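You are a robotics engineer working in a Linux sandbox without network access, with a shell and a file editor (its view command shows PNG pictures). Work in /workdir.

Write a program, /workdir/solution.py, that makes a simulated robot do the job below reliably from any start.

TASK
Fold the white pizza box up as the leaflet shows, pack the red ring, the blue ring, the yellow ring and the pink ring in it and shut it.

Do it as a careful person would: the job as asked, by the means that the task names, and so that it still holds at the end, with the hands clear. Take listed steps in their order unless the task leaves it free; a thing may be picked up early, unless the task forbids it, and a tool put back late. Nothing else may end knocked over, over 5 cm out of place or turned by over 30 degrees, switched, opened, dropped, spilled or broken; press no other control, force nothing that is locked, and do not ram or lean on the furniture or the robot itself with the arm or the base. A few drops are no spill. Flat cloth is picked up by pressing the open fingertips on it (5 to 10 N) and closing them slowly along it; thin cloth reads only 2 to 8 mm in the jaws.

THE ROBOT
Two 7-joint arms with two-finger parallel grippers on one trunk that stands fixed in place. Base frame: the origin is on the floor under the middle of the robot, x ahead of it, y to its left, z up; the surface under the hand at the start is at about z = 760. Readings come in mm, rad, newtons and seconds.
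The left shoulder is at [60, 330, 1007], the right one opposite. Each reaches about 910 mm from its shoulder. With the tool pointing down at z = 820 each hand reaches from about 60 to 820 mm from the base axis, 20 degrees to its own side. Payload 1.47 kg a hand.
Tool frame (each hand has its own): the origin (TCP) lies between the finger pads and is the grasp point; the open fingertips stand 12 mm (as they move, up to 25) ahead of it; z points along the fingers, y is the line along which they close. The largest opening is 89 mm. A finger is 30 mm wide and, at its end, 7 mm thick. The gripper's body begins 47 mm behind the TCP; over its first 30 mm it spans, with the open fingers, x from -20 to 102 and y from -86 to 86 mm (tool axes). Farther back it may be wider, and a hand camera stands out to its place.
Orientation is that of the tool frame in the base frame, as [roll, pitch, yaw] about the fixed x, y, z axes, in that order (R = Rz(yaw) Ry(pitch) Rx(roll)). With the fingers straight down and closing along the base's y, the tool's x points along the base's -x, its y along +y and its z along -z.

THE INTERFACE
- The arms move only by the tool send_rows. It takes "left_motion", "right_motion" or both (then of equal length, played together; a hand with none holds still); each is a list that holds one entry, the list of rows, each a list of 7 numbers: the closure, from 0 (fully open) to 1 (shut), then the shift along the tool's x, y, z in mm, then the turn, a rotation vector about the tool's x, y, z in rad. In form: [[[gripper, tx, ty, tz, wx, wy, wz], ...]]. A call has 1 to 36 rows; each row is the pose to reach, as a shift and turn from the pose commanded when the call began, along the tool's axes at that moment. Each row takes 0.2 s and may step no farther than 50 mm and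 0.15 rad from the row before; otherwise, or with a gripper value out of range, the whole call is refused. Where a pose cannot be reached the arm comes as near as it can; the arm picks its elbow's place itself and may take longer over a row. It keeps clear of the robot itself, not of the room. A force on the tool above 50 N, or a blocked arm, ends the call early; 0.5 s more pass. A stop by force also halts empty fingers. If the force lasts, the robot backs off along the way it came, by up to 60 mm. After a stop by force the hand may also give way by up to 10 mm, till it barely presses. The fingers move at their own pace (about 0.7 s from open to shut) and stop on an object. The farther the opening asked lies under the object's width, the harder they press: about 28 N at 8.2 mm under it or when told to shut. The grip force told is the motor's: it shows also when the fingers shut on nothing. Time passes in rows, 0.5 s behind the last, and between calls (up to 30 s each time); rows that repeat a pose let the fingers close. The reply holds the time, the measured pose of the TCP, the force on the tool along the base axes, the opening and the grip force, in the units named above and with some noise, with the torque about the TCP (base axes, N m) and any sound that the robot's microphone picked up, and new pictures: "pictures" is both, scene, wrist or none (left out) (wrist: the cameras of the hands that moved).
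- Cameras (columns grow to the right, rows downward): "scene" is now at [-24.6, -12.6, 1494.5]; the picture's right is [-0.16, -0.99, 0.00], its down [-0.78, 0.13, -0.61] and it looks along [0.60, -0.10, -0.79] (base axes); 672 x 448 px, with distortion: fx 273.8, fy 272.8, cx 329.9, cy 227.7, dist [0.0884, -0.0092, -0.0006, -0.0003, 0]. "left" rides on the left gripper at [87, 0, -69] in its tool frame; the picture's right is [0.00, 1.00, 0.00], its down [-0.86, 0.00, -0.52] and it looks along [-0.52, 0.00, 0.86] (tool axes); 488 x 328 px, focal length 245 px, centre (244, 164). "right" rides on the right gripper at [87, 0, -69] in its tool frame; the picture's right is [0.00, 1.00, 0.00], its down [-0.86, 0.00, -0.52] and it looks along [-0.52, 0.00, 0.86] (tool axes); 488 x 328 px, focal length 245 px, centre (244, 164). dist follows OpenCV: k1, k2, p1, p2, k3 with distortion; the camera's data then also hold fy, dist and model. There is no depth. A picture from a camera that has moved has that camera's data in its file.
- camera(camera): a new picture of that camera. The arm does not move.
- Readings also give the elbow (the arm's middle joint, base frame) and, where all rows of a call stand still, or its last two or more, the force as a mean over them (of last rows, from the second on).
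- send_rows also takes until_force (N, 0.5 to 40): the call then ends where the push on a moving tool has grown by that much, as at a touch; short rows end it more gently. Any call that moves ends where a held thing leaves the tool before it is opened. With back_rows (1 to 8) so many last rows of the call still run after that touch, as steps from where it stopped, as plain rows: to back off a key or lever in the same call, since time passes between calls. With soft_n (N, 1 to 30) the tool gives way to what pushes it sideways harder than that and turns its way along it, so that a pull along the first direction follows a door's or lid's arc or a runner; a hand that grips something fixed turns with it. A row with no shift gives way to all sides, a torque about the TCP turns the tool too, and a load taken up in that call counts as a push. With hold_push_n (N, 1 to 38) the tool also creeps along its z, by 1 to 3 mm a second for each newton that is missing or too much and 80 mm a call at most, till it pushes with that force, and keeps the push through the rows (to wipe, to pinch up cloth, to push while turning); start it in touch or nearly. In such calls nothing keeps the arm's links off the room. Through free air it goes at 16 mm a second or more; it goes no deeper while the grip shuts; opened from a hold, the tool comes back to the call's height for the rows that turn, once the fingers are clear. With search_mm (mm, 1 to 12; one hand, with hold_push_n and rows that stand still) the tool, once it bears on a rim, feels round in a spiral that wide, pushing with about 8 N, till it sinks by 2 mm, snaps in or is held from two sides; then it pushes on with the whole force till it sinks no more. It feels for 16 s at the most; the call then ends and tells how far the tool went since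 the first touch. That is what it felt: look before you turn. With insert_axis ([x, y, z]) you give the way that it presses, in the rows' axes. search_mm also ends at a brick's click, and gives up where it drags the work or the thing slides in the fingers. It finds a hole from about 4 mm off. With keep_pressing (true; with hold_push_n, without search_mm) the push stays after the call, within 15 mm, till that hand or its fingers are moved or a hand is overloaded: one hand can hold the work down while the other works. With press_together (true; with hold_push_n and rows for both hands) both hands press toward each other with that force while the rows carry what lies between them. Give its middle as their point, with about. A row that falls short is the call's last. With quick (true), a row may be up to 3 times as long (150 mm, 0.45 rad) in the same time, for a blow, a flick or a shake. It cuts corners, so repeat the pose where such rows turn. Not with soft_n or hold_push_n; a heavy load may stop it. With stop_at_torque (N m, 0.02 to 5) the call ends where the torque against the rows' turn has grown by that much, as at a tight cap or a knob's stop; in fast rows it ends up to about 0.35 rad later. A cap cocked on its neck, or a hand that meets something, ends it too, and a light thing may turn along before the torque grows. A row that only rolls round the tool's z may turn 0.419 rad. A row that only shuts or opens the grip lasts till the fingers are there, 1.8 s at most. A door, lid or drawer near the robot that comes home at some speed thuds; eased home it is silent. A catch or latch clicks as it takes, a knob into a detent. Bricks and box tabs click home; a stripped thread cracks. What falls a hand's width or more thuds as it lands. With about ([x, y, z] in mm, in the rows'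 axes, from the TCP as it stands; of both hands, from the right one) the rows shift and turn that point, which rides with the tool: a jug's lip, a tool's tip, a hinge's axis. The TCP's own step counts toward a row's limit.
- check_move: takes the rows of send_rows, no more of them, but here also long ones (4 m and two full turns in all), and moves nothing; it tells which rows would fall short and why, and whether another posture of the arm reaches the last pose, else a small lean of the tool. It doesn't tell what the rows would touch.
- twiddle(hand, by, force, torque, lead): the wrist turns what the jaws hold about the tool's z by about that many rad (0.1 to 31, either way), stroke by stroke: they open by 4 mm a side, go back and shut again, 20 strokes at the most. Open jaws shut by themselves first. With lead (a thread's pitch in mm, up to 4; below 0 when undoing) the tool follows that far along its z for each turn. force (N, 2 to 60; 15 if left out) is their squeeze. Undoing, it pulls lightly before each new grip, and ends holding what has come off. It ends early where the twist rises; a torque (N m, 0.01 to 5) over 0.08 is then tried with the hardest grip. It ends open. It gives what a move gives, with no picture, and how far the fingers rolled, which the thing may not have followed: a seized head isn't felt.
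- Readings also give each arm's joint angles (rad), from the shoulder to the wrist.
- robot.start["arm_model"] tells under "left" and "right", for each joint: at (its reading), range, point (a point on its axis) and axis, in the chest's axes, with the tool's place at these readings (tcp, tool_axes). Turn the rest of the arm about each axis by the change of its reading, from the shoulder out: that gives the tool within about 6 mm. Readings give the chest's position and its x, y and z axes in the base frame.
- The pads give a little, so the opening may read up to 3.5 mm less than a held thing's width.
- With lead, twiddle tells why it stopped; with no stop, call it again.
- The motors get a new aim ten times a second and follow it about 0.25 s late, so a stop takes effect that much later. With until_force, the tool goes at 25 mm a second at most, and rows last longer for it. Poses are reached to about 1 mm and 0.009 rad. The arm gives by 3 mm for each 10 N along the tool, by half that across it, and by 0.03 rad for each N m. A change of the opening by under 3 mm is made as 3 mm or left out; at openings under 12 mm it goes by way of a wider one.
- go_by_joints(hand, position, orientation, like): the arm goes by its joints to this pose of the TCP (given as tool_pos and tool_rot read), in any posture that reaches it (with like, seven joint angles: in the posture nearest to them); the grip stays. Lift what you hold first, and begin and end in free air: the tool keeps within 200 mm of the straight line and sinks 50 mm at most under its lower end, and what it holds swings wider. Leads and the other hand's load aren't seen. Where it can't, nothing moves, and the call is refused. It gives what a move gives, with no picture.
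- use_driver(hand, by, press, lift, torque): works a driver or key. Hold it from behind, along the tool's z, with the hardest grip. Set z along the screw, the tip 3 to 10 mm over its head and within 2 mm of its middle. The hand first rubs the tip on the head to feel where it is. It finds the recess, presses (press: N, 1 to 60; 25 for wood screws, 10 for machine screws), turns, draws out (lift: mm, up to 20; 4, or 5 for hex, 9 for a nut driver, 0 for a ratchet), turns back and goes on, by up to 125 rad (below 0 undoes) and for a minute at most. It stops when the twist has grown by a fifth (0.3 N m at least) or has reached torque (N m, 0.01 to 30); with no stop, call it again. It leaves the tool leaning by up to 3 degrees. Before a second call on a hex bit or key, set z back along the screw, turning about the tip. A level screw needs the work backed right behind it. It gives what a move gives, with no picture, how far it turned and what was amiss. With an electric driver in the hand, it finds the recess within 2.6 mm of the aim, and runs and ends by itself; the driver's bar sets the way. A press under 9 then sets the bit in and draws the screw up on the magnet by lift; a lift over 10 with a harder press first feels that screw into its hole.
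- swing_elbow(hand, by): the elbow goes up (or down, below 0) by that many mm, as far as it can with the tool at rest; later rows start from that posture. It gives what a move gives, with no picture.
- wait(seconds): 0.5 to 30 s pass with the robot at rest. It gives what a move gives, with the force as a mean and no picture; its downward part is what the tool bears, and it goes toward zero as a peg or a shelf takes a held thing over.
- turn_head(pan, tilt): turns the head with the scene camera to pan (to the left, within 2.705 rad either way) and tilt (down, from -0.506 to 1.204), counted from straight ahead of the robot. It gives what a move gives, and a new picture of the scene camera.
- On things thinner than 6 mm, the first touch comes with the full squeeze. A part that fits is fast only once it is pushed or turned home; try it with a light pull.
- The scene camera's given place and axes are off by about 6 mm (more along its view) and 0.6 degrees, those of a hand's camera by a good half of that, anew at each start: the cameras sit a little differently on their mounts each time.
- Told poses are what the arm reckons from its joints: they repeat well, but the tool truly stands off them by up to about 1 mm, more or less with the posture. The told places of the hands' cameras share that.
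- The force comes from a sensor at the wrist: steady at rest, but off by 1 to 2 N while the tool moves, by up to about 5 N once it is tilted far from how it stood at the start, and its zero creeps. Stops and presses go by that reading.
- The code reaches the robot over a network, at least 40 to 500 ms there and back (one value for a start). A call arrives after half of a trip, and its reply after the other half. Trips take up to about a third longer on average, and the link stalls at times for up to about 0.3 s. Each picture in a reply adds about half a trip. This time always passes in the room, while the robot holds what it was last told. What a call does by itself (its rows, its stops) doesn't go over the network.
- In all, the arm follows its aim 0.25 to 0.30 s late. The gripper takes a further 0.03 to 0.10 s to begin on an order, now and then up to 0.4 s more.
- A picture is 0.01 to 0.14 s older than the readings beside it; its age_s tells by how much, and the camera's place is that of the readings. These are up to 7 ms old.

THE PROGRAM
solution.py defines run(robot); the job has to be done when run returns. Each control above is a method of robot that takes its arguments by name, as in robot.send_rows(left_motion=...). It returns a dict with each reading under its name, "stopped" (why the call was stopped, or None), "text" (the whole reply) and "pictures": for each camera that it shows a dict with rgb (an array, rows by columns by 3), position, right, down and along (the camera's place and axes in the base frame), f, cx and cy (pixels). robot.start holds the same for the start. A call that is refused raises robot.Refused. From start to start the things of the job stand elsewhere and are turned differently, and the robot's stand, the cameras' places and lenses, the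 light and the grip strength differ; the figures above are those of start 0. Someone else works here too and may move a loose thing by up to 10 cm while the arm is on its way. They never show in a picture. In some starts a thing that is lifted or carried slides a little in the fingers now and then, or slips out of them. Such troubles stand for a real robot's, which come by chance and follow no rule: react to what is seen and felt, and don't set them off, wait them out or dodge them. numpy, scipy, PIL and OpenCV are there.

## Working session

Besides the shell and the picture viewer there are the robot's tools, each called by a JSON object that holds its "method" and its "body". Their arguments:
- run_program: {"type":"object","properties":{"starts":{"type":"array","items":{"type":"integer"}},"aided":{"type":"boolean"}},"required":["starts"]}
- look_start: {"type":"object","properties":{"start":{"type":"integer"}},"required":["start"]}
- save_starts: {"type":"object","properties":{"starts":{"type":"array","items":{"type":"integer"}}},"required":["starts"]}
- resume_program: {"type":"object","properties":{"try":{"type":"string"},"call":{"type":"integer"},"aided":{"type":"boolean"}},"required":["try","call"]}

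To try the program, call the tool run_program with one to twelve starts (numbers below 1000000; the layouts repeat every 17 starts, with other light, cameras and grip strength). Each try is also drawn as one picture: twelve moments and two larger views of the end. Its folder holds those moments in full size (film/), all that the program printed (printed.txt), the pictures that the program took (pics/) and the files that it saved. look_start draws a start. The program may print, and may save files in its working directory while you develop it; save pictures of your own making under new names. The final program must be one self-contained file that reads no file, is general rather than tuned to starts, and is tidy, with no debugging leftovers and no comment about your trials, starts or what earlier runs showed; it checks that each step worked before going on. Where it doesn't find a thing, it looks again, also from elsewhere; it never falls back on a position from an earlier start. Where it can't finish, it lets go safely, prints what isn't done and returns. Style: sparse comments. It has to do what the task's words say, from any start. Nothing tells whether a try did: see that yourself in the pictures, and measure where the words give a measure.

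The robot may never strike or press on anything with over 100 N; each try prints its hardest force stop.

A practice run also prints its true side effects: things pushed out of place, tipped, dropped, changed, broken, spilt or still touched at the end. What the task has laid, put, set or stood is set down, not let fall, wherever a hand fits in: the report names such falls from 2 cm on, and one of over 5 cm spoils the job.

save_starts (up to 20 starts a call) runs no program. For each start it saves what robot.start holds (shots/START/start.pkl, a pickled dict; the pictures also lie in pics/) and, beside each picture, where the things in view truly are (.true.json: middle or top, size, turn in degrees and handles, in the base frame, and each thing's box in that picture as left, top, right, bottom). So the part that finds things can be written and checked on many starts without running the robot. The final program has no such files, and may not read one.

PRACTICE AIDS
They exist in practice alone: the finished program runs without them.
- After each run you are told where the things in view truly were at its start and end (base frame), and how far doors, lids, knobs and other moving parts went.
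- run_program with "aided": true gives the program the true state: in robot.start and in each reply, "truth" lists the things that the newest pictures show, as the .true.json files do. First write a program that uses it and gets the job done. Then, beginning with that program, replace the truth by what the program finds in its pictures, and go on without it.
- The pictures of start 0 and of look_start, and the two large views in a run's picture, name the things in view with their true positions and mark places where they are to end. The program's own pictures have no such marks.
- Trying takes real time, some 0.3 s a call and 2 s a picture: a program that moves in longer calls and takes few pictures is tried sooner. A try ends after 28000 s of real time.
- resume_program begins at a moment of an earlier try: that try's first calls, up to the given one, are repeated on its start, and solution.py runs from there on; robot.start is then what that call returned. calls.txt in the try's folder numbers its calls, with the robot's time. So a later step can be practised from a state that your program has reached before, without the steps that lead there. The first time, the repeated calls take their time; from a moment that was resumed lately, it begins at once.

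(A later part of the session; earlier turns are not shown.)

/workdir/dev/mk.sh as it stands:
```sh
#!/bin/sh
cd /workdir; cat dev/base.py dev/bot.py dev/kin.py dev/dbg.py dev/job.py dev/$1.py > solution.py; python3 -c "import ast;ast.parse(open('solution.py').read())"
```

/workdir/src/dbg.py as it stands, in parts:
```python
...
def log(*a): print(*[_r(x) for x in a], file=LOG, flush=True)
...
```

```bash
cd /workdir && cat > dev/last.sh <<'E'
#!/bin/sh
cd /workdir; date; for d in $(ls -d runs/* | tail -${1:-1}); do echo "## $d $(tail -1 $d/calls.txt)"; sed 's/, /,/g; s/\.0,/,/g; s/\.0\]/]/g; s/  */ /g' $d/log.txt | cut -c1-200; done
E
dev/last.sh
```

```text
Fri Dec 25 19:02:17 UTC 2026
## runs/029_start11 118 260.3 s camera
== lock 211.8 1
 ELBOW 3 [224,-382,1250.2]
roll 60 [0.1,-2.3,1.5] 50.8
 r far front ear=95 front wall=91 inner wall=13 near front ear=92 ridge=40 [-0,0,-0] 
roll 100 [1,-0.5,4.7] 47.2
 r far front ear=98 far wall=85 inner wall=21 near front ear=98 ridge=67 [-0,0,-0] 
 note 8 ['stopped in row 6 (right hand): the held thing left the tool; the commanded pose is now the measured one']
roll 135 [-0.5,-1.6,6.8] 31.5
 r far front ear=92 far wall=90 near front ear=92 near wall=90 ridge=98 [0,0.2,0.2] 
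roll 160 [0.1,-1.6,3.9] 17.8
 r far front ear=90 inner wall=49 near front ear=90 [0,0.2,0.2] 
roll 180 [-0.1,1.7,2.8] 17.1
 r front wall=89 inner wall=62 [0,0.2,0.2] 
pinch [30,-70.3,28.6] [-2.4,-0.3,7.9] 17.1 22.1
 rolled [0,0.2,0.2] 
ASTRAY left [-8.9,2.8,-22.6] [-0.9,0.2,0.3]
above [-39.6,-66.9,68] [1.3,7,2.2] [-2,-4.5,9.5]
 above [1.8,-3.2,0.4] 
press [-40.6,-67.5,54.9] [-0.2,6.2,2] [32.6,-73.4,28.3] [-3.9,-7.2,14.7] 0
 p [1.8,-3.2,0.4] 
press [-42,-72.1,50.7] [-1.8,1.7,5.1] [32.6,-73.4,28.2] [-5.2,-8,19.5] 0
 p [1.8,-3.2,0.4] 
press [-42,-72.4,50.3] [-6.5,5.7,15.4] [32.6,-73.5,28.2] [-7.4,-9.4,24.4] 0
 p [1.8,-3.2,0.4] 
press [-41.9,-72.5,49.9] [-10.6,9,24.4] [32.7,-73.4,28.2] [-9.3,-11.5,29.3] 0
 p [1.8,-3.2,0.4] 
press [-41.8,-72.3,49.6] [-15.4,13.1,35.6] [32.7,-73.4,28.2] [-10.9,-13.3,34.7] 0
 p [1.8,-3.2,0.4] 
press [-41.7,-72.3,49.6] [-18,16,42.9] [32.8,-73.4,28.1] [-13.1,-15.1,39.1] 0
 p [1.8,-3.2,0.4] 
ASTRAY right [4.5,0.5,21.9] [0.1,-0.3,-0.3]
 open far wall=84 front wall=51 inner wall=37 near wall=86 ridge=57 [3.2,-2.8,0.2] 
 end [3.2,-2.8,0.2] {'r': [139,-330,20],'b': [84,-265,20],'y': [74,-385,20],'p': [20,-320,20]}
```

```bash
cd /workdir && ls src dev && wc -l src/*
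```

```text
dev:
base.py
bot.py
dbg.py
fake.py
fake2.py
fitc.py
job.py
kin.py
last.sh
m0.png
m1.png
m1.py
m2.png
m2.py
m3.py
m4.py
m5.py
m6.py
m7.py
m8.py
mk.sh
ring.py
sheet.py
t1.py
t2.py
t3.py
util.py
v.png
v1.py
v2.png
v2.py
v3.py
v4.py
v5.py
v6.py
v7.py
v8.py
v9.py
vis.py

src:
dbg.py
mk.sh
p1.py
p2.py
p3.py
p4.py
x1.py
   69 src/dbg.py
    6 src/mk.sh
   89 src/p1.py
  163 src/p2.py
  173 src/p3.py
  505 src/p4.py
   43 src/x1.py
 1048 total
```

```bash
cd /workdir && cat src/p1.py src/p2.py
```

```text
"""Folds the pizza box, packs the four rings in it and shuts it.

Lengths are in mm and angles in degrees, unless they go to the robot. The box frame has its origin
on the table under the middle of the box's floor, u away from the robot, v toward the lid and w up.
"""
import re

import cv2
import numpy as np
from scipy import ndimage
from scipy.optimize import least_squares
from scipy.spatial.transform import Rotation as Rot

TABLE = 760.
CARD = 2.6
UP = np.array([0, 0, 1.])


class Trouble(Exception):
    """A step did not go as it should."""


def unit(v):
    return np.asarray(v, float) / np.linalg.norm(v)


def turn(axis, angle):
    return Rot.from_euler(axis, angle, degrees=True).as_matrix()


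def sin_cos(angle):
    return np.sin(np.radians(angle)), np.cos(np.radians(angle))


def azimuth(v):
    return np.degrees(np.arctan2(v[1], v[0]))


def steps(start, end, step):
    return np.linspace(start, end, int(np.ceil(abs(end - start) / step)) + 1)[1:]


# ---- The box ----

def blank_panels():
    """name: (parent, point on its crease, way from the crease, outline on the flat blank)."""
    def mirrored(*half):
        return [*half, *[(-u, v) for u, v in half[::-1]]]
    inner = mirrored((73, -132), (70.5, -177.5), (58, -177.5), (58, -180.4), (25, -180.4), (25, -177.5))
    panels = {
        'floor': (None, None, None, mirrored((76.5, -76.5), (76.5, 76.5))),
        'front wall': ('floor', (0, -76.5), (0, -1), mirrored((76.5, -76.5), (76.5, -124.5))),
        'ridge': ('front wall', (0, -124.5), (0, -1), mirrored((74, -124.5), (74, -132))),
        'inner wall': ('ridge', (0, -132), (0, -1), inner),
        'back wall': ('floor', (0, 76.5), (0, 1), mirrored((76.5, 76.5), (76.5, 124))),
        'lid': ('back wall', (0, 124), (0, 1), mirrored((72.5, 124), (72.5, 266))),
        'tuck': ('lid', (0, 267), (0, 1), mirrored((66.6, 266), (55, 304.8)))}
    wall = [(76.5, -73.3), (124, -73.3), (124, 73.3), (76.5, 73.3)]
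    wing = [(72.5, 131), (83, 133), (95, 144), (104.3, 158.5), (111.4, 174), (111.4, 244), (72.5, 258.6)]
    for su, side in ((-1, 'near'), (1, 'far')):
        panels[f'{side} wall'] = ('floor', (su * 76.5, 0), (su, 0), [(su * u, v) for u, v in wall])
        panels[f'{side} wing'] = ('lid', (su * 71, 0), (su, 0), [(su * u, v) for u, v in wing])
        for sv, end, tip in ((-1, 'front', 133.4), (1, 'back', 127.4)):
            ear = [(79.5, 73.3), (122, 73.3), (122, tip - 21), (112, tip), (79.5, tip)]
            panels[f'{side} {end} ear'] = (f'{side} wall', (0, sv * 73.3), (0, sv), [(su * u, sv * v) for u, v in ear])
    return panels


PANELS = blank_panels()


def fold(name, points, angles):
    """Takes points of a flat panel (u, v, height over the card's middle) to the box frame, creased by `angles`."""
    P = np.array(points, float)
    while PANELS[name][0]:
        parent, at, out, _ = PANELS[name]
        crease = Rot.from_rotvec(np.cross([*out, 0], UP) * np.radians(angles.get(name, 0)))
        P, name = crease.apply(P - [*at, 0]) + [*at, 0], parent
    return P + UP * CARD / 2


def to_base(P, box):
    """`box` is the box frame's x, y and yaw."""
    return np.asarray(P, float) @ turn('z', box[2]).T + [box[0], box[1], TABLE]


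def to_box(P, box):
    return (np.asarray(P, float) - [box[0], box[1], TABLE]) @ turn('z', box[2])


# ---- Seeing ----

RING_TINTS = {'red': (3, 11, 0.42, 1), 'blue': (215, 22, 0.25, 1), 'yellow': (49, 12, 0.4, 1), 'pink': (-6, 20, 0.12, 0.4)}
RING_TOPS = (TABLE + 28, TABLE + 17)


def project(pic, P):
    q = (np.asarray(P, float) - pic['position']) @ np.array([pic['right'], pic['down'], pic['along']]).T
    x, y = (q[..., i] / np.maximum(q[..., 2], 1) for i in (0, 1))
    if pic.get('dist') is not None:
        k1, k2, p1, p2, k3 = pic['dist']
        r2 = np.minimum(x * x + y * y, 4)
        s = 1 + r2 * (k1 + r2 * (k2 + r2 * k3))
        x, y = x * s + 2 * p1 * x * y + p2 * (r2 + 2 * x * x), y * s + p1 * (r2 + 2 * y * y) + 2 * p2 * x * y
    return np.stack([pic['cx'] + pic['f'] * x, pic['cy'] + pic.get('fy', pic['f']) * y], -1)


def sample(image, pixels):
    return ndimage.map_coordinates(image, [pixels[..., 1], pixels[..., 0]], order=1, cval=np.nan)


def remounted(pic, error):
    """The picture with its camera moved by `error`: mm along, then degrees about, the camera's own axes."""
    A = np.array([pic['right'], pic['down'], pic['along']], float)
    B = Rot.from_rotvec(error[3:], degrees=True).as_matrix().T @ A
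    return {**pic, 'position': pic['position'] + error[:3] @ A, 'right': B[0], 'down': B[1], 'along': B[2]}


class View:
    """One picture. The card is told from the cloth by its being less green, which shadows don't change."""

    def __init__(self, camera, pic, blockers=()):
        self.camera, self.pic, self.blockers = camera, pic, blockers
        self.rgb = cv2.GaussianBlur(np.asarray(pic['rgb'], np.float32), (0, 0), 0.8)
        self.light = self.rgb.mean(2)
        self.green = (self.rgb[..., 1] - self.rgb[..., 0]) / (self.rgb[..., 1] + self.rgb[..., 0] + 40)
        dark = (self.light < 0.3 * np.percentile(self.light, 75)).astype(np.uint8)
        fingers = cv2.dilate(cv2.morphologyEx(dark, cv2.MORPH_OPEN, np.ones((7, 7))), np.ones((7, 7))) > 0
        self.green[fingers] = self.light[fingers] = np.nan

    def unhidden(self, P):
        eye = np.asarray(self.pic['position'])
        d = P - eye
        free = d @ self.pic['along'] > 30
        for centre, radius in self.blockers:
            t = np.clip(d @ (centre - eye) / np.sum(d * d, 1), 0, 1)
            free &= np.linalg.norm(eye + t[:, None] * d - centre, axis=1) > radius
        return free

    def outline(self, box, angles, panels):
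        """Box-frame points of these panels on the box's silhouette, and the way out of it on the table."""
        eye = to_box(self.pic['position'], box)
        shadow = np.zeros((1600, 1600), np.uint8)

        def cast(P):
            return eye[:2] + (P[:, :2] - eye[:2]) * (eye[2] / np.maximum(eye[2] - P[:, 2], 15))[:, None]

        def inside(q):
            return shadow[tuple(np.clip(np.round(q + 800).astype(int), 0, 1599).T[::-1])] > 0

        for name, (*_, corners) in PANELS.items():
            for w in (-CARD / 2, CARD / 2):
                polygon = cast(fold(name, [(*c, w) for c in corners], angles))
                cv2.fillPoly(shadow, [np.round(polygon + 800).astype(np.int32)], 1)
        points, ways = [np.zeros((0, 3))], [np.zeros((0, 3))]
        for name in panels:
            corners = np.array(PANELS[name][3])
            for a, b in zip(corners, np.roll(corners, -1, 0)):
                n = int(np.linalg.norm(b - a) / 6)
                if n < 2:
                    continue
                flat = a + (b - a) * ((np.arange(n) + 0.5) / n)[:, None]
                low, high = (fold(name, np.c_[flat, np.full(n, w)], angles) for w in (-CARD / 2, CARD / 2))
                q = cast(low)
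                if np.linalg.norm(q[-1] - q[0]) < 3 * n:
                    continue
                normal = unit((q[-1] - q[0])[::-1] * [1, -1])
                for out in (normal, -normal):
                    P = high if (cast(high) - q)[0] @ out > 0 else low
                    edge = ~inside(cast(P) + 2.5 * out) & ~inside(cast(P) + 7 * out) & inside(cast(P) - 4 * out)
                    points.append(P[edge])
                    ways.append(np.tile([*out, 0], (edge.sum(), 1)))
        return np.vstack(points), np.vstack(ways)

    def search(self, box, angles, panels, span, swing):
        """The best place for the box on a coarse grid around `box`."""
        P, out = (x[::2] for x in self.outline(box, angles, panels))
        grid = np.arange(-span, span + 1, 4.)
        shifts = np.array([(x, y, 0) for x in grid for y in grid])[:, None]
        best = 0, box
        for yaw in box[2] + np.arange(-swing, swing + 0.1, 1.5):
            inner, outer = (sample(self.green, project(self.pic, to_base(P + k * out, [*box[:2], yaw]) + shifts))
                            for k in (-4, 4))
            score = np.nansum(np.clip(outer - inner, -0.02, 0.025) * (inner > -0.06), 1)
            if score.max() > best[0]:
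                best = score.max(), np.array([*(box[:2] + shifts[score.argmax(), 0, :2]), yaw])
        return best[1]

    def match(self, pic, box, angles, panels, reach):
        """Outline points, their normals in the picture, the edges found along those, and how many were in sight."""
        P, out = self.outline(box, angles, panels)
        at = project(pic, to_base(P, box))
        along = project(pic, to_base(P + np.cross(out, UP), box)) - at
        along /= np.linalg.norm(along, axis=1)[:, None]
        normal = along[:, ::-1] * [1, -1]
        normal *= np.sign(np.sum(normal * (project(pic, to_base(P + out, box)) - at), 1))[:, None]
        s = np.arange(-reach - 2, reach + 2.1, 0.5)
        line = at[:, None] + s[:, None] * normal[:, None]
        profile = np.mean([sample(self.green, line + k * along[:, None]) for k in (-1.5, 0, 1.5)], 0)
        seen = ~np.isnan(profile).any(1) & self.unhidden(to_base(P, box))
        step = np.nan_to_num(profile[:, 6:] - profile[:, :-6])
        k = step[:, 1:-1].argmax(1) + 1
        a, b, c = (step[np.arange(len(k)), k + i] for i in (-1, 0, 1))
        found = seen & (b > 0.008) & (b >= a) & (b >= c)
        offset = s[k + 3] + 0.25 * (a - c) / np.minimum(a - 2 * b + c, -1e-9)
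        return P[found], normal[found], (at + offset[:, None] * normal)[found], seen.sum()

    def ring(self, colour, around, span):
        """The middle of the ring's top face, within `span` of `around`; None if it isn't seen."""
        hue, width, least, most = RING_TINTS[colour]
        h, s, v = cv2.split(cv2.cvtColor(self.rgb, cv2.COLOR_RGB2HSV))
        tone = (np.abs((h - hue + 180) % 360 - 180) < width) * (s > least) * (s < most) * v / np.percentile(v, 75)
        r = np.hypot(*np.mgrid[-19:20, -19:20]) * 1.5
        face, hole, ground = (r > 15) & (r < 19.5), r < 8, (r > 23) & (r < 28)
        kernel = face / face.sum() - 0.5 * hole / hole.sum() - 0.5 * ground / ground.sum()
        grid = np.stack(np.mgrid[-span - 30:span + 30:1.5, -span - 30:span + 30:1.5], -1) + around[:2]
        best = 0.3, None
        for top in RING_TOPS:
            P = np.dstack([grid, np.full(grid.shape[:2], top)])
            score = cv2.filter2D(np.nan_to_num(sample(tone, project(self.pic, P))), -1, kernel, borderType=cv2.BORDER_CONSTANT)
            if score.max() > best[0]:
                best = score.max(), P[np.unravel_index(score.argmax(), score.shape)]
        INFO['ring'] = best[0]  #D
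        return best[1]


def fit(views, box, angles, panels, calibrate=False):
    """Fits the box's place to the views and, if asked, each camera's mounting error too.

    Returns the place, the errors by camera and whether every view bears the place out."""
    cameras = sorted({v.camera for v in views}) if calibrate else []
    x = np.r_[box, np.zeros(6 * len(cameras))]
    prior, spread = x.copy(), np.r_[6, 6, 3, np.tile([2.5] * 3 + [0.3] * 3, len(cameras))]

    def errors(x):
        return {c: x[3 + 6 * i:9 + 6 * i] for i, c in enumerate(cameras)}

    def picture(view, x):
        return remounted(view.pic, errors(x)[view.camera]) if calibrate else view.pic

    def misses(x):
        return [np.sum((project(picture(v, x), to_base(P, x[:3])) - at) * n, 1) for v, (P, n, at, _) in zip(views, matches)]

    for reach in (9, 5, 3, 3):
        matches = [v.match(picture(v, x), x[:3], angles, panels, reach) for v in views]
        result = least_squares(lambda x: np.concatenate([*misses(x), (x - prior) / spread]), x, loss='soft_l1', f_scale=reach / 6)
        x = result.x
    sigma = np.sqrt(np.diag(np.linalg.inv(result.jac.T @ result.jac)))
    borne_out = all((np.abs(e) < 1.5).sum() >= max(20, 0.55 * m[3]) for e, m in zip(misses(x), matches))
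    INFO.update(hits=[int((np.abs(e) < 1.5).sum()) for e in misses(x)], seen=[int(m[3]) for m in matches], sigma=sigma[:3], matches=matches)  #D
    return x[:3], errors(x), borne_out and sigma[:2].max() < 1.5
```

```bash
cd /workdir && cat src/p3.py src/dbg.py src/mk.sh src/x1.py
```

```text
# ---- The arms ----

SIDE = {'left': 1., 'right': -1.}
JOINT_POINTS = np.array([[0, 0, 0], [0, 0, 0], [0, 0, 293], [52.5, 0, 293], [-25, 0, 635.5], [-25, 0, 635.5], [-101, 0, 732.5]])
JOINT_LOW = np.array([-3.054, -2.024, -3.054, -0.052, -3.054, -1.658, -3.054])
JOINT_HIGH = np.array([3.054, 2.059, 3.054, 3.159, 3.054, 3.106, 3.054])
TIP = np.array([0, 0, 24.8])


def shoulder(hand):
    return np.array([60, 330 * SIDE[hand], 1007])


def forward(hand, q):
    """The tool's place and axes at these joint angles, and each joint's point and axis."""
    R, t = np.eye(3), shoulder(hand)
    points, axes = [], []
    for i, point in enumerate(JOINT_POINTS):
        axis = np.array([0, 1, 0] if i % 2 else [0, 0, -SIDE[hand]])
        points.append(R @ point + t)
        axes.append(R @ axis)
        R = R @ cv2.Rodrigues(axis * float(q[i]))[0]
        t = points[-1] - R @ point
    return R @ [-101, 0, 882.3] + t, R * [-1, -1, 1], np.array(points), np.array(axes)


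def inverse(hand, p, R, q):
    for _ in range(30):
        p_now, R_now, points, axes = forward(hand, q)
        error = np.r_[(p - p_now) / 300, Rot.from_matrix(R @ R_now.T).as_rotvec()]
        if np.abs(error).max() < 1e-4:
            return q
        J = np.vstack([np.cross(axes, p_now - points).T / 300, axes.T])
        dq = J.T @ np.linalg.solve(J @ J.T + 1e-3 * np.eye(6), error)
        q = np.clip(q + dq * min(1, 0.5 / np.abs(dq).max()), JOINT_LOW, JOINT_HIGH)
    return None


def postures(hand, p, R):
    """Joint angles for a pose, best first: off the limits, the elbow high and the right one clear of the wall."""
    def cost(q):
        _, _, points, axes = forward(hand, q)
        margin = np.minimum(q - JOINT_LOW, JOINT_HIGH - q)
        outward = -points[3][1] + max(0, 70 * axes[3][1]) if hand == 'right' else 0
        return (10 * np.sum(np.maximum(0, 0.6 - margin) ** 2) + 0.3 * q[2] ** 2 + 0.1 * q[4] ** 2
                + (max(0, outward - 350) / 30) ** 2 + (max(0, 1100 - points[3][2]) / 50) ** 2)
    bearing = -SIDE[hand] * np.radians(azimuth(p - shoulder(hand)))
    found = [inverse(hand, p, R, np.array([bearing - swivel, 0.4, swivel, 1.5, 0, 1.2, roll]))
             for swivel in (-0.8, -0.4, 0, 0.4, 0.8) for roll in (-2, 0, 2)]
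    return sorted((q for q in found if q is not None), key=cost)


def tool(phi, lean=0, toward=0):
    """Fingers down, the camera toward azimuth `phi`, the hand leaning toward azimuth `toward`."""
    return turn('z', toward) @ turn('y', lean) @ turn('z', phi - toward) @ np.diag([1., -1, -1])


def grip_for(opening):
    return 1 - opening / 88.7


def tip_reach(grip):
    return np.interp(grip, [0, .1, .2, .3, .4, .5, .6, .7, .9, 1], [12.8, 16, 18.8, 21, 22.5, 23.9, 24.7, 25.5, 25.5, 24.8])


def pad(R, grip, side):
    """Tool-frame place of the tip of the pad on the finger that lies toward `side`."""
    return np.array([0, np.sign(R[:, 1] @ side) * 44.35 * (1 - grip), tip_reach(grip)])


class Arms:
    """Turns poses (place, axes, grip) in the base frame into rows, and keeps what was last commanded."""

    def __init__(self, robot):
        self.robot, self.last, self.clicks = robot, dict(robot.start), 0
        self.aim = {h: (self.place(h), self.axes(h), float(np.clip(grip_for(self.opening(h)), 0, 1))) for h in SIDE}

    def call(self, name, **args):
        reply = getattr(self.robot, name)(**args)
        self.last.update(reply)
        self.clicks += sum(line.count('click') for line in reply['text'].splitlines() if line.startswith('heard'))
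        return reply

    def place(self, hand):
        return np.array(self.last[hand + '_tool_pos'], float)

    def axes(self, hand):
        return Rot.from_euler('xyz', self.last[hand + '_tool_rot']).as_matrix()

    def force(self, hand):
        return np.array(self.last[hand + '_contact_force'], float)

    def opening(self, hand):
        return self.last[hand + '_opening']

    def bulk(self, hand):
        """Spheres that cover the arm from the fingers to the elbow."""
        p, R = self.place(hand), self.axes(hand)
        points = forward(hand, self.last[hand + '_joint angles'])[2]
        spheres = [(p + R @ at, r) for at, r in (([0, 0, 0], 30), ([0, 0, -55], 55), ([70, 0, -85], 55), ([0, 0, -120], 60))]
        return spheres + [(c, 70) for a, b in ((6, 5), (5, 3)) for c in np.linspace(points[a], points[b], 6)]

    def sync(self, hand):
        self.aim[hand] = self.place(hand), self.axes(hand), self.aim[hand][2]

    def astray(self, hand):
        return np.linalg.norm(self.place(hand) - self.aim[hand][0]) > 2.5 + np.linalg.norm(self.force(hand))

    def track(self, hand, poses, mm=40, rad=0.14):
        """One pose for each row on the way through `poses`, whose parts may be None to stay as they are."""
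        rows, now = [], self.aim[hand]
        for pose in poses:
            p, R, grip = (old if new is None else new for old, new in zip(now, pose))
            w = Rot.from_matrix(now[1].T @ R).as_rotvec()
            n = max(1, int(np.ceil(max(np.linalg.norm(p - now[0]) / mm, np.linalg.norm(w) / rad))))
            rows += [(now[0] + (p - now[0]) * t, now[1] @ Rot.from_rotvec(w * t).as_matrix(), grip) for t in np.arange(1, n + 1) / n]
            now = p, R, grip
        return rows

    def play(self, tracks, carrying=False, **options):
        """Plays the hands' tracks together. Returns whether a touch, if one was asked for, ended them."""
        n = max(map(len, tracks.values()))
        tracks = {h: t + t[-1:] * (n - len(t)) for h, t in tracks.items()}
        motion = {}
        for h, track in tracks.items():
            p0, R0, _ = self.aim[h]
            rows = np.array([[g, *R0.T @ (p - p0), *Rot.from_matrix(R0.T @ R).as_rotvec()] for p, R, g in track[:36]])
            motion[h] = rows[np.maximum.accumulate(np.linalg.norm(rows[:, 4:], axis=1)) < 2.8]
        done = min(map(len, motion.values()))
        reply = self.call('send_rows', **{h + '_motion': [rows[:done].tolist()] for h, rows in motion.items()}, **options)
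        self.aim.update({h: track[done - 1] for h, track in tracks.items()})
        if reply['stopped']:
            for h in tracks:
                self.sync(h)
            # Card that leaves the fingers ends a call too; only a carried ring must not.
            row = re.search(r'stopped in row (\d+).*left the tool', reply['text'])
            if row and not carrying:
                rest = {h: t[min(max(1, int(row[1]) - 1), n - 1):] for h, t in tracks.items()}
                return self.play({h: self.track(h, t, 49, 0.149) for h, t in rest.items()}, **options)
            if row or 'until_force' not in options:
                raise Trouble(f'the arm was stopped: {reply["stopped"]}')
            return True
        for h in tracks:
            if 'hold_push_n' not in options and self.astray(h):
                self.call('wait', seconds=0.5)
                if self.astray(h):
                    log('ASTRAY', h, self.place(h) - self.aim[h][0], self.force(h))  #D
                    self.sync(h)
        if done < n:
            return self.play({h: self.track(h, t[done:], 49, 0.149) for h, t in tracks.items()}, carrying, **options)
        return False

    def move(self, hand, poses, mm=40, **options):
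        return self.play({hand: self.track(hand, poses, mm)}, **options)

    def move_both(self, left, right):
        self.play({'left': self.track('left', left), 'right': self.track('right', right)})

    def jump(self, hand, pose):
        """Goes by the joints into a good posture for the pose, or by rows if that is refused."""
        p, R, _ = pose
        for q in postures(hand, p, R)[:3]:
            try:
                self.call('go_by_joints', hand=hand, position=p.tolist(), like=q.tolist(),
                          orientation=Rot.from_matrix(R).as_euler('xyz').tolist())
            except self.robot.Refused:
                log('REFUSED', hand)  #D
                continue
            self.sync(hand)
            break
        self.move(hand, [pose])


# ======== development only ========
import pickle, traceback
INFO = {}; NCALL = [0]; SEEN = {}; TRUTH = {}
LOG = open('log.txt', 'w')
np.set_printoptions(suppress=True, linewidth=200)
def _r(x):
    if isinstance(x, dict): return {k: _r(v) for k, v in x.items()}
    return np.round(x, 1).tolist() if isinstance(x, (np.ndarray, float)) else x
def log(*a): print(*[_r(x) for x in a], file=LOG, flush=True)
NAMES = {'left side': 'near wall', 'right side': 'far wall', 'wall top': 'ridge', 'lid flap': 'tuck', 'left lid wing': 'near wing', 'right lid wing': 'far wing', '': 'box'}
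def truth(r):
    T = {}
    for t in r.get('truth') or []:
        n = t['name'].replace('white pizza box', '').strip()
        T[NAMES.get(n, n.replace('left', 'near').replace('right', 'far'))] = t
    return T
PIV = {'front wall': (0, -76.4), 'back wall': (0, 76.6), 'near wall': (-76.5, 0), 'far wall': (76.5, 0)}
def true_box(T, box):
    pts = [(PIV[k], T[k]['pivot'][:2]) for k in PIV if k in T] + ([((0, 0), T['box']['centre'][:2])] if 'box' in T else [])
    ax = [np.degrees(np.arctan(T[k]['axis'][1] / T[k]['axis'][0])) for k in ('front wall', 'back wall', 'lid', 'ridge', 'inner wall', 'tuck') if k in T]
    if not pts or not ax: return None
    return least_squares(lambda q: np.concatenate([*[to_base([*a, 0], q)[:2] - b for a, b in pts], [(q[2] - ax[0]) * 2]]), box).x
def changes(T):
    s = ''
    for n, t in sorted(T.items()):
        if 'now' in t and abs(t['now'] - SEEN.get(n, 0)) > 1.5: s += f"{n}={t['now']:.0f} "; SEEN[n] = t['now']
    return s
_call = Arms.call
def call(self, name, **args):
    r = _call(self, name, **args); NCALL[0] += 1
    n = [l for l in r['text'].split('\n') if l and not l.startswith(('t:', 'left_', 'right_', 'chest', 'head', 'left joints', 'right joints', 'stops so')) and 'as much as was asked' not in l]
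    if n and name != 'camera': log('   note', NCALL[0], [x[:110] for x in n])
    if 'right_elbow' in r and r['right_elbow'][1] < SEEN.get('elbow', -372): SEEN['elbow'] = r['right_elbow'][1] - 4; log('   ELBOW', NCALL[0], r['right_elbow'])
    return r
Arms.call = call
_view = Job.view
def view(self, camera, reply=None):
    reply = reply or self.arms.call('camera', camera=camera)
    v = _view(self, camera, reply); v.T = truth(reply); TRUTH.update(v.T); self.dbg_view = v
    who = [f.name for f in traceback.extract_stack()[:-1] if f.name not in ('view', 'locate', 'run', 'look')]
    pickle.dump(dict(tag=SEEN.pop('tag', who[-1]), cam=camera, pic=v.pic, blockers=v.blockers, T=v.T, all=dict(TRUTH), box=self.box.copy(), angles=dict(self.angles), anchors=list(self.anchors), call=NCALL[0]), open('snaps.pkl', 'ab'))
    return v
Job.view = view
def peek(job, tag, cam='scene'):
    if not job.robot.start.get('truth'): return
    SEEN['tag'] = tag
    v = job.view(cam); t = true_box(v.T, job.box)
    log('  ', tag, changes(v.T), None if t is None else t - job.box, {k[0]: to_box(x['centre'], job.box).round().tolist() for k, x in v.T.items() if k.endswith('ring')} if tag == 'end' else '')
_locate = Job.locate
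def locate(self, hand):
    if CHEAT:
        v = self.view(hand)
        box, _, sure = fit([v], self.box, self.angles, self.anchors)
    else:
        v = _locate(self, hand); box, sure = self.box, True
    t = true_box(v.T, box)
    log('  loc', hand[0], sure, INFO['hits'][0], INFO['seen'][0], INFO['sigma'], 'err', None if t is None else box - t, 'at', box, changes(v.T))
    self.box = box if t is None or not CHEAT or (sure and np.abs(box - t).max() < 2.5) else t
    return v
Job.locate = locate
_stands = Job.stands
def stands(self, v, name, least):
    if CHEAT: return TRUTH[name]['now'] >= least
    ok = _stands(self, v, name, least); log('   stands', name, INFO.get('angle'), ok, TRUTH.get(name, {}).get('now'))
    return ok
Job.stands = stands
def resume(job, todo): return todo
CHEAT = True
#!/bin/sh
# mk.sh [extra.py] -> dev build;  mk.sh final -> tidy build
cd /workdir
if [ "$1" = final ]; then cat src/p1.py src/p2.py src/p3.py src/p4.py | grep -v '#D$' > solution.py
else cat src/p1.py src/p2.py src/p3.py src/p4.py src/dbg.py ${1:+src/$1} > solution.py; fi
python3 -c "import ast;ast.parse(open('solution.py').read())"

def seen_box(job):
    r = job.arms.call('camera', camera='scene'); job.box = true_box(truth(r), job.box); changes(truth(r))
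def pressing(job, hand, slant=0.5):
    job.pressing[hand] = unit(slant * unit((shoulder(hand) - job.arms.aim[hand][0]) * [1, 1, 0]) - UP)
    job.arms.aim[hand] = (*job.arms.aim[hand][:2], 1)
def lock(self):
    arms = self.arms
    def pinch(v, w, lean, gap, aside=0):
        R = turn('y', aside) @ tool(0, lean, -90)
        return self.pose([30, v, w], R, grip_for(gap), pad(R, grip_for(gap), [0, 1, 0]))
    def raising(a):
        s, c = sin_cos(a)
        return pinch(-83.5 - 80 * c, 1.3 + 80 * s, np.interp(a, [35, 70], [15, 35]), 50)
    def rolling(a):
        s, c = sin_cos(a)
        hinge = [np.interp(a, [0, 45, 90, 135, 180], k) for k in ([-76.5, -73.6, -71.5, -70.5, -69.5], [56.8, 56.2, 55, 53.5, 53])]
        v, w = hinge + np.interp(a, [0, 70, 170], [26, 36, 27]) * np.array([s, c]) + 1.3 * np.array([-c, s])
        v -= np.interp(a, [20, 70], [6, 0])
        lean = np.interp(a, [90, 135, 160, 180], [35, 20, 8, 0])
        return pinch(v, w, lean, min(56, (v + 77.8) / sin_cos(lean)[1]) if a > 60 else 50)
    arms.move('right', [pinch(-180, 110, 10, 50), pinch(-180, 48, 15, 50)])
    arms.move('right', [raising(a) for a in steps(35, 90, 8)])
    for start, end in ((0, 60), (60, 100), (100, 135), (135, 160), (160, 180)):
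        arms.move('right', [rolling(a) for a in steps(start, end, 6)])
        log('roll', end, self.force('right'), arms.opening('right')); peek(self, 'r')
    arms.move('right', [pinch(-69.3, 24, 0, 7)] * 3)
    log('pinch', self.where('right'), self.force('right'), arms.opening('right'), arms.last['right_grasp_force']); peek(self, 'rolled')
    self.let_go('left', 75)
    def at(v, w): return self.pose([-42, v, w], tool(90, 27, 160), 1)
    arms.move('left', [at(-20, 75), at(-71, 68)])
    log('above', self.where('left'), self.force('left'), self.force('right')); peek(self, 'above', 'left')
    for w, low in ((54, 20), (48, 17), (42, 14), (36, 11), (30, 8), (26, 5)):
        if arms.clicks < 2:
            arms.play({'left': arms.track('left', [at(-71, w)], 2), 'right': arms.track('right', [pinch(-69.3, low, 0, 7)], 1)})
            log('press', self.where('left'), self.force('left'), self.where('right'), self.force('right'), arms.clicks); peek(self, 'p', 'left')
    arms.move('left', [at(-71, 80)], 15)
    arms.move('right', [(None, None, 0.1)] * 3)
    peek(self, 'open')
def resume(job, todo):
    seen_box(job); pressing(job, 'left')
    job.clear_hands = lambda: None
    return [('lock', lambda: lock(job))]
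```

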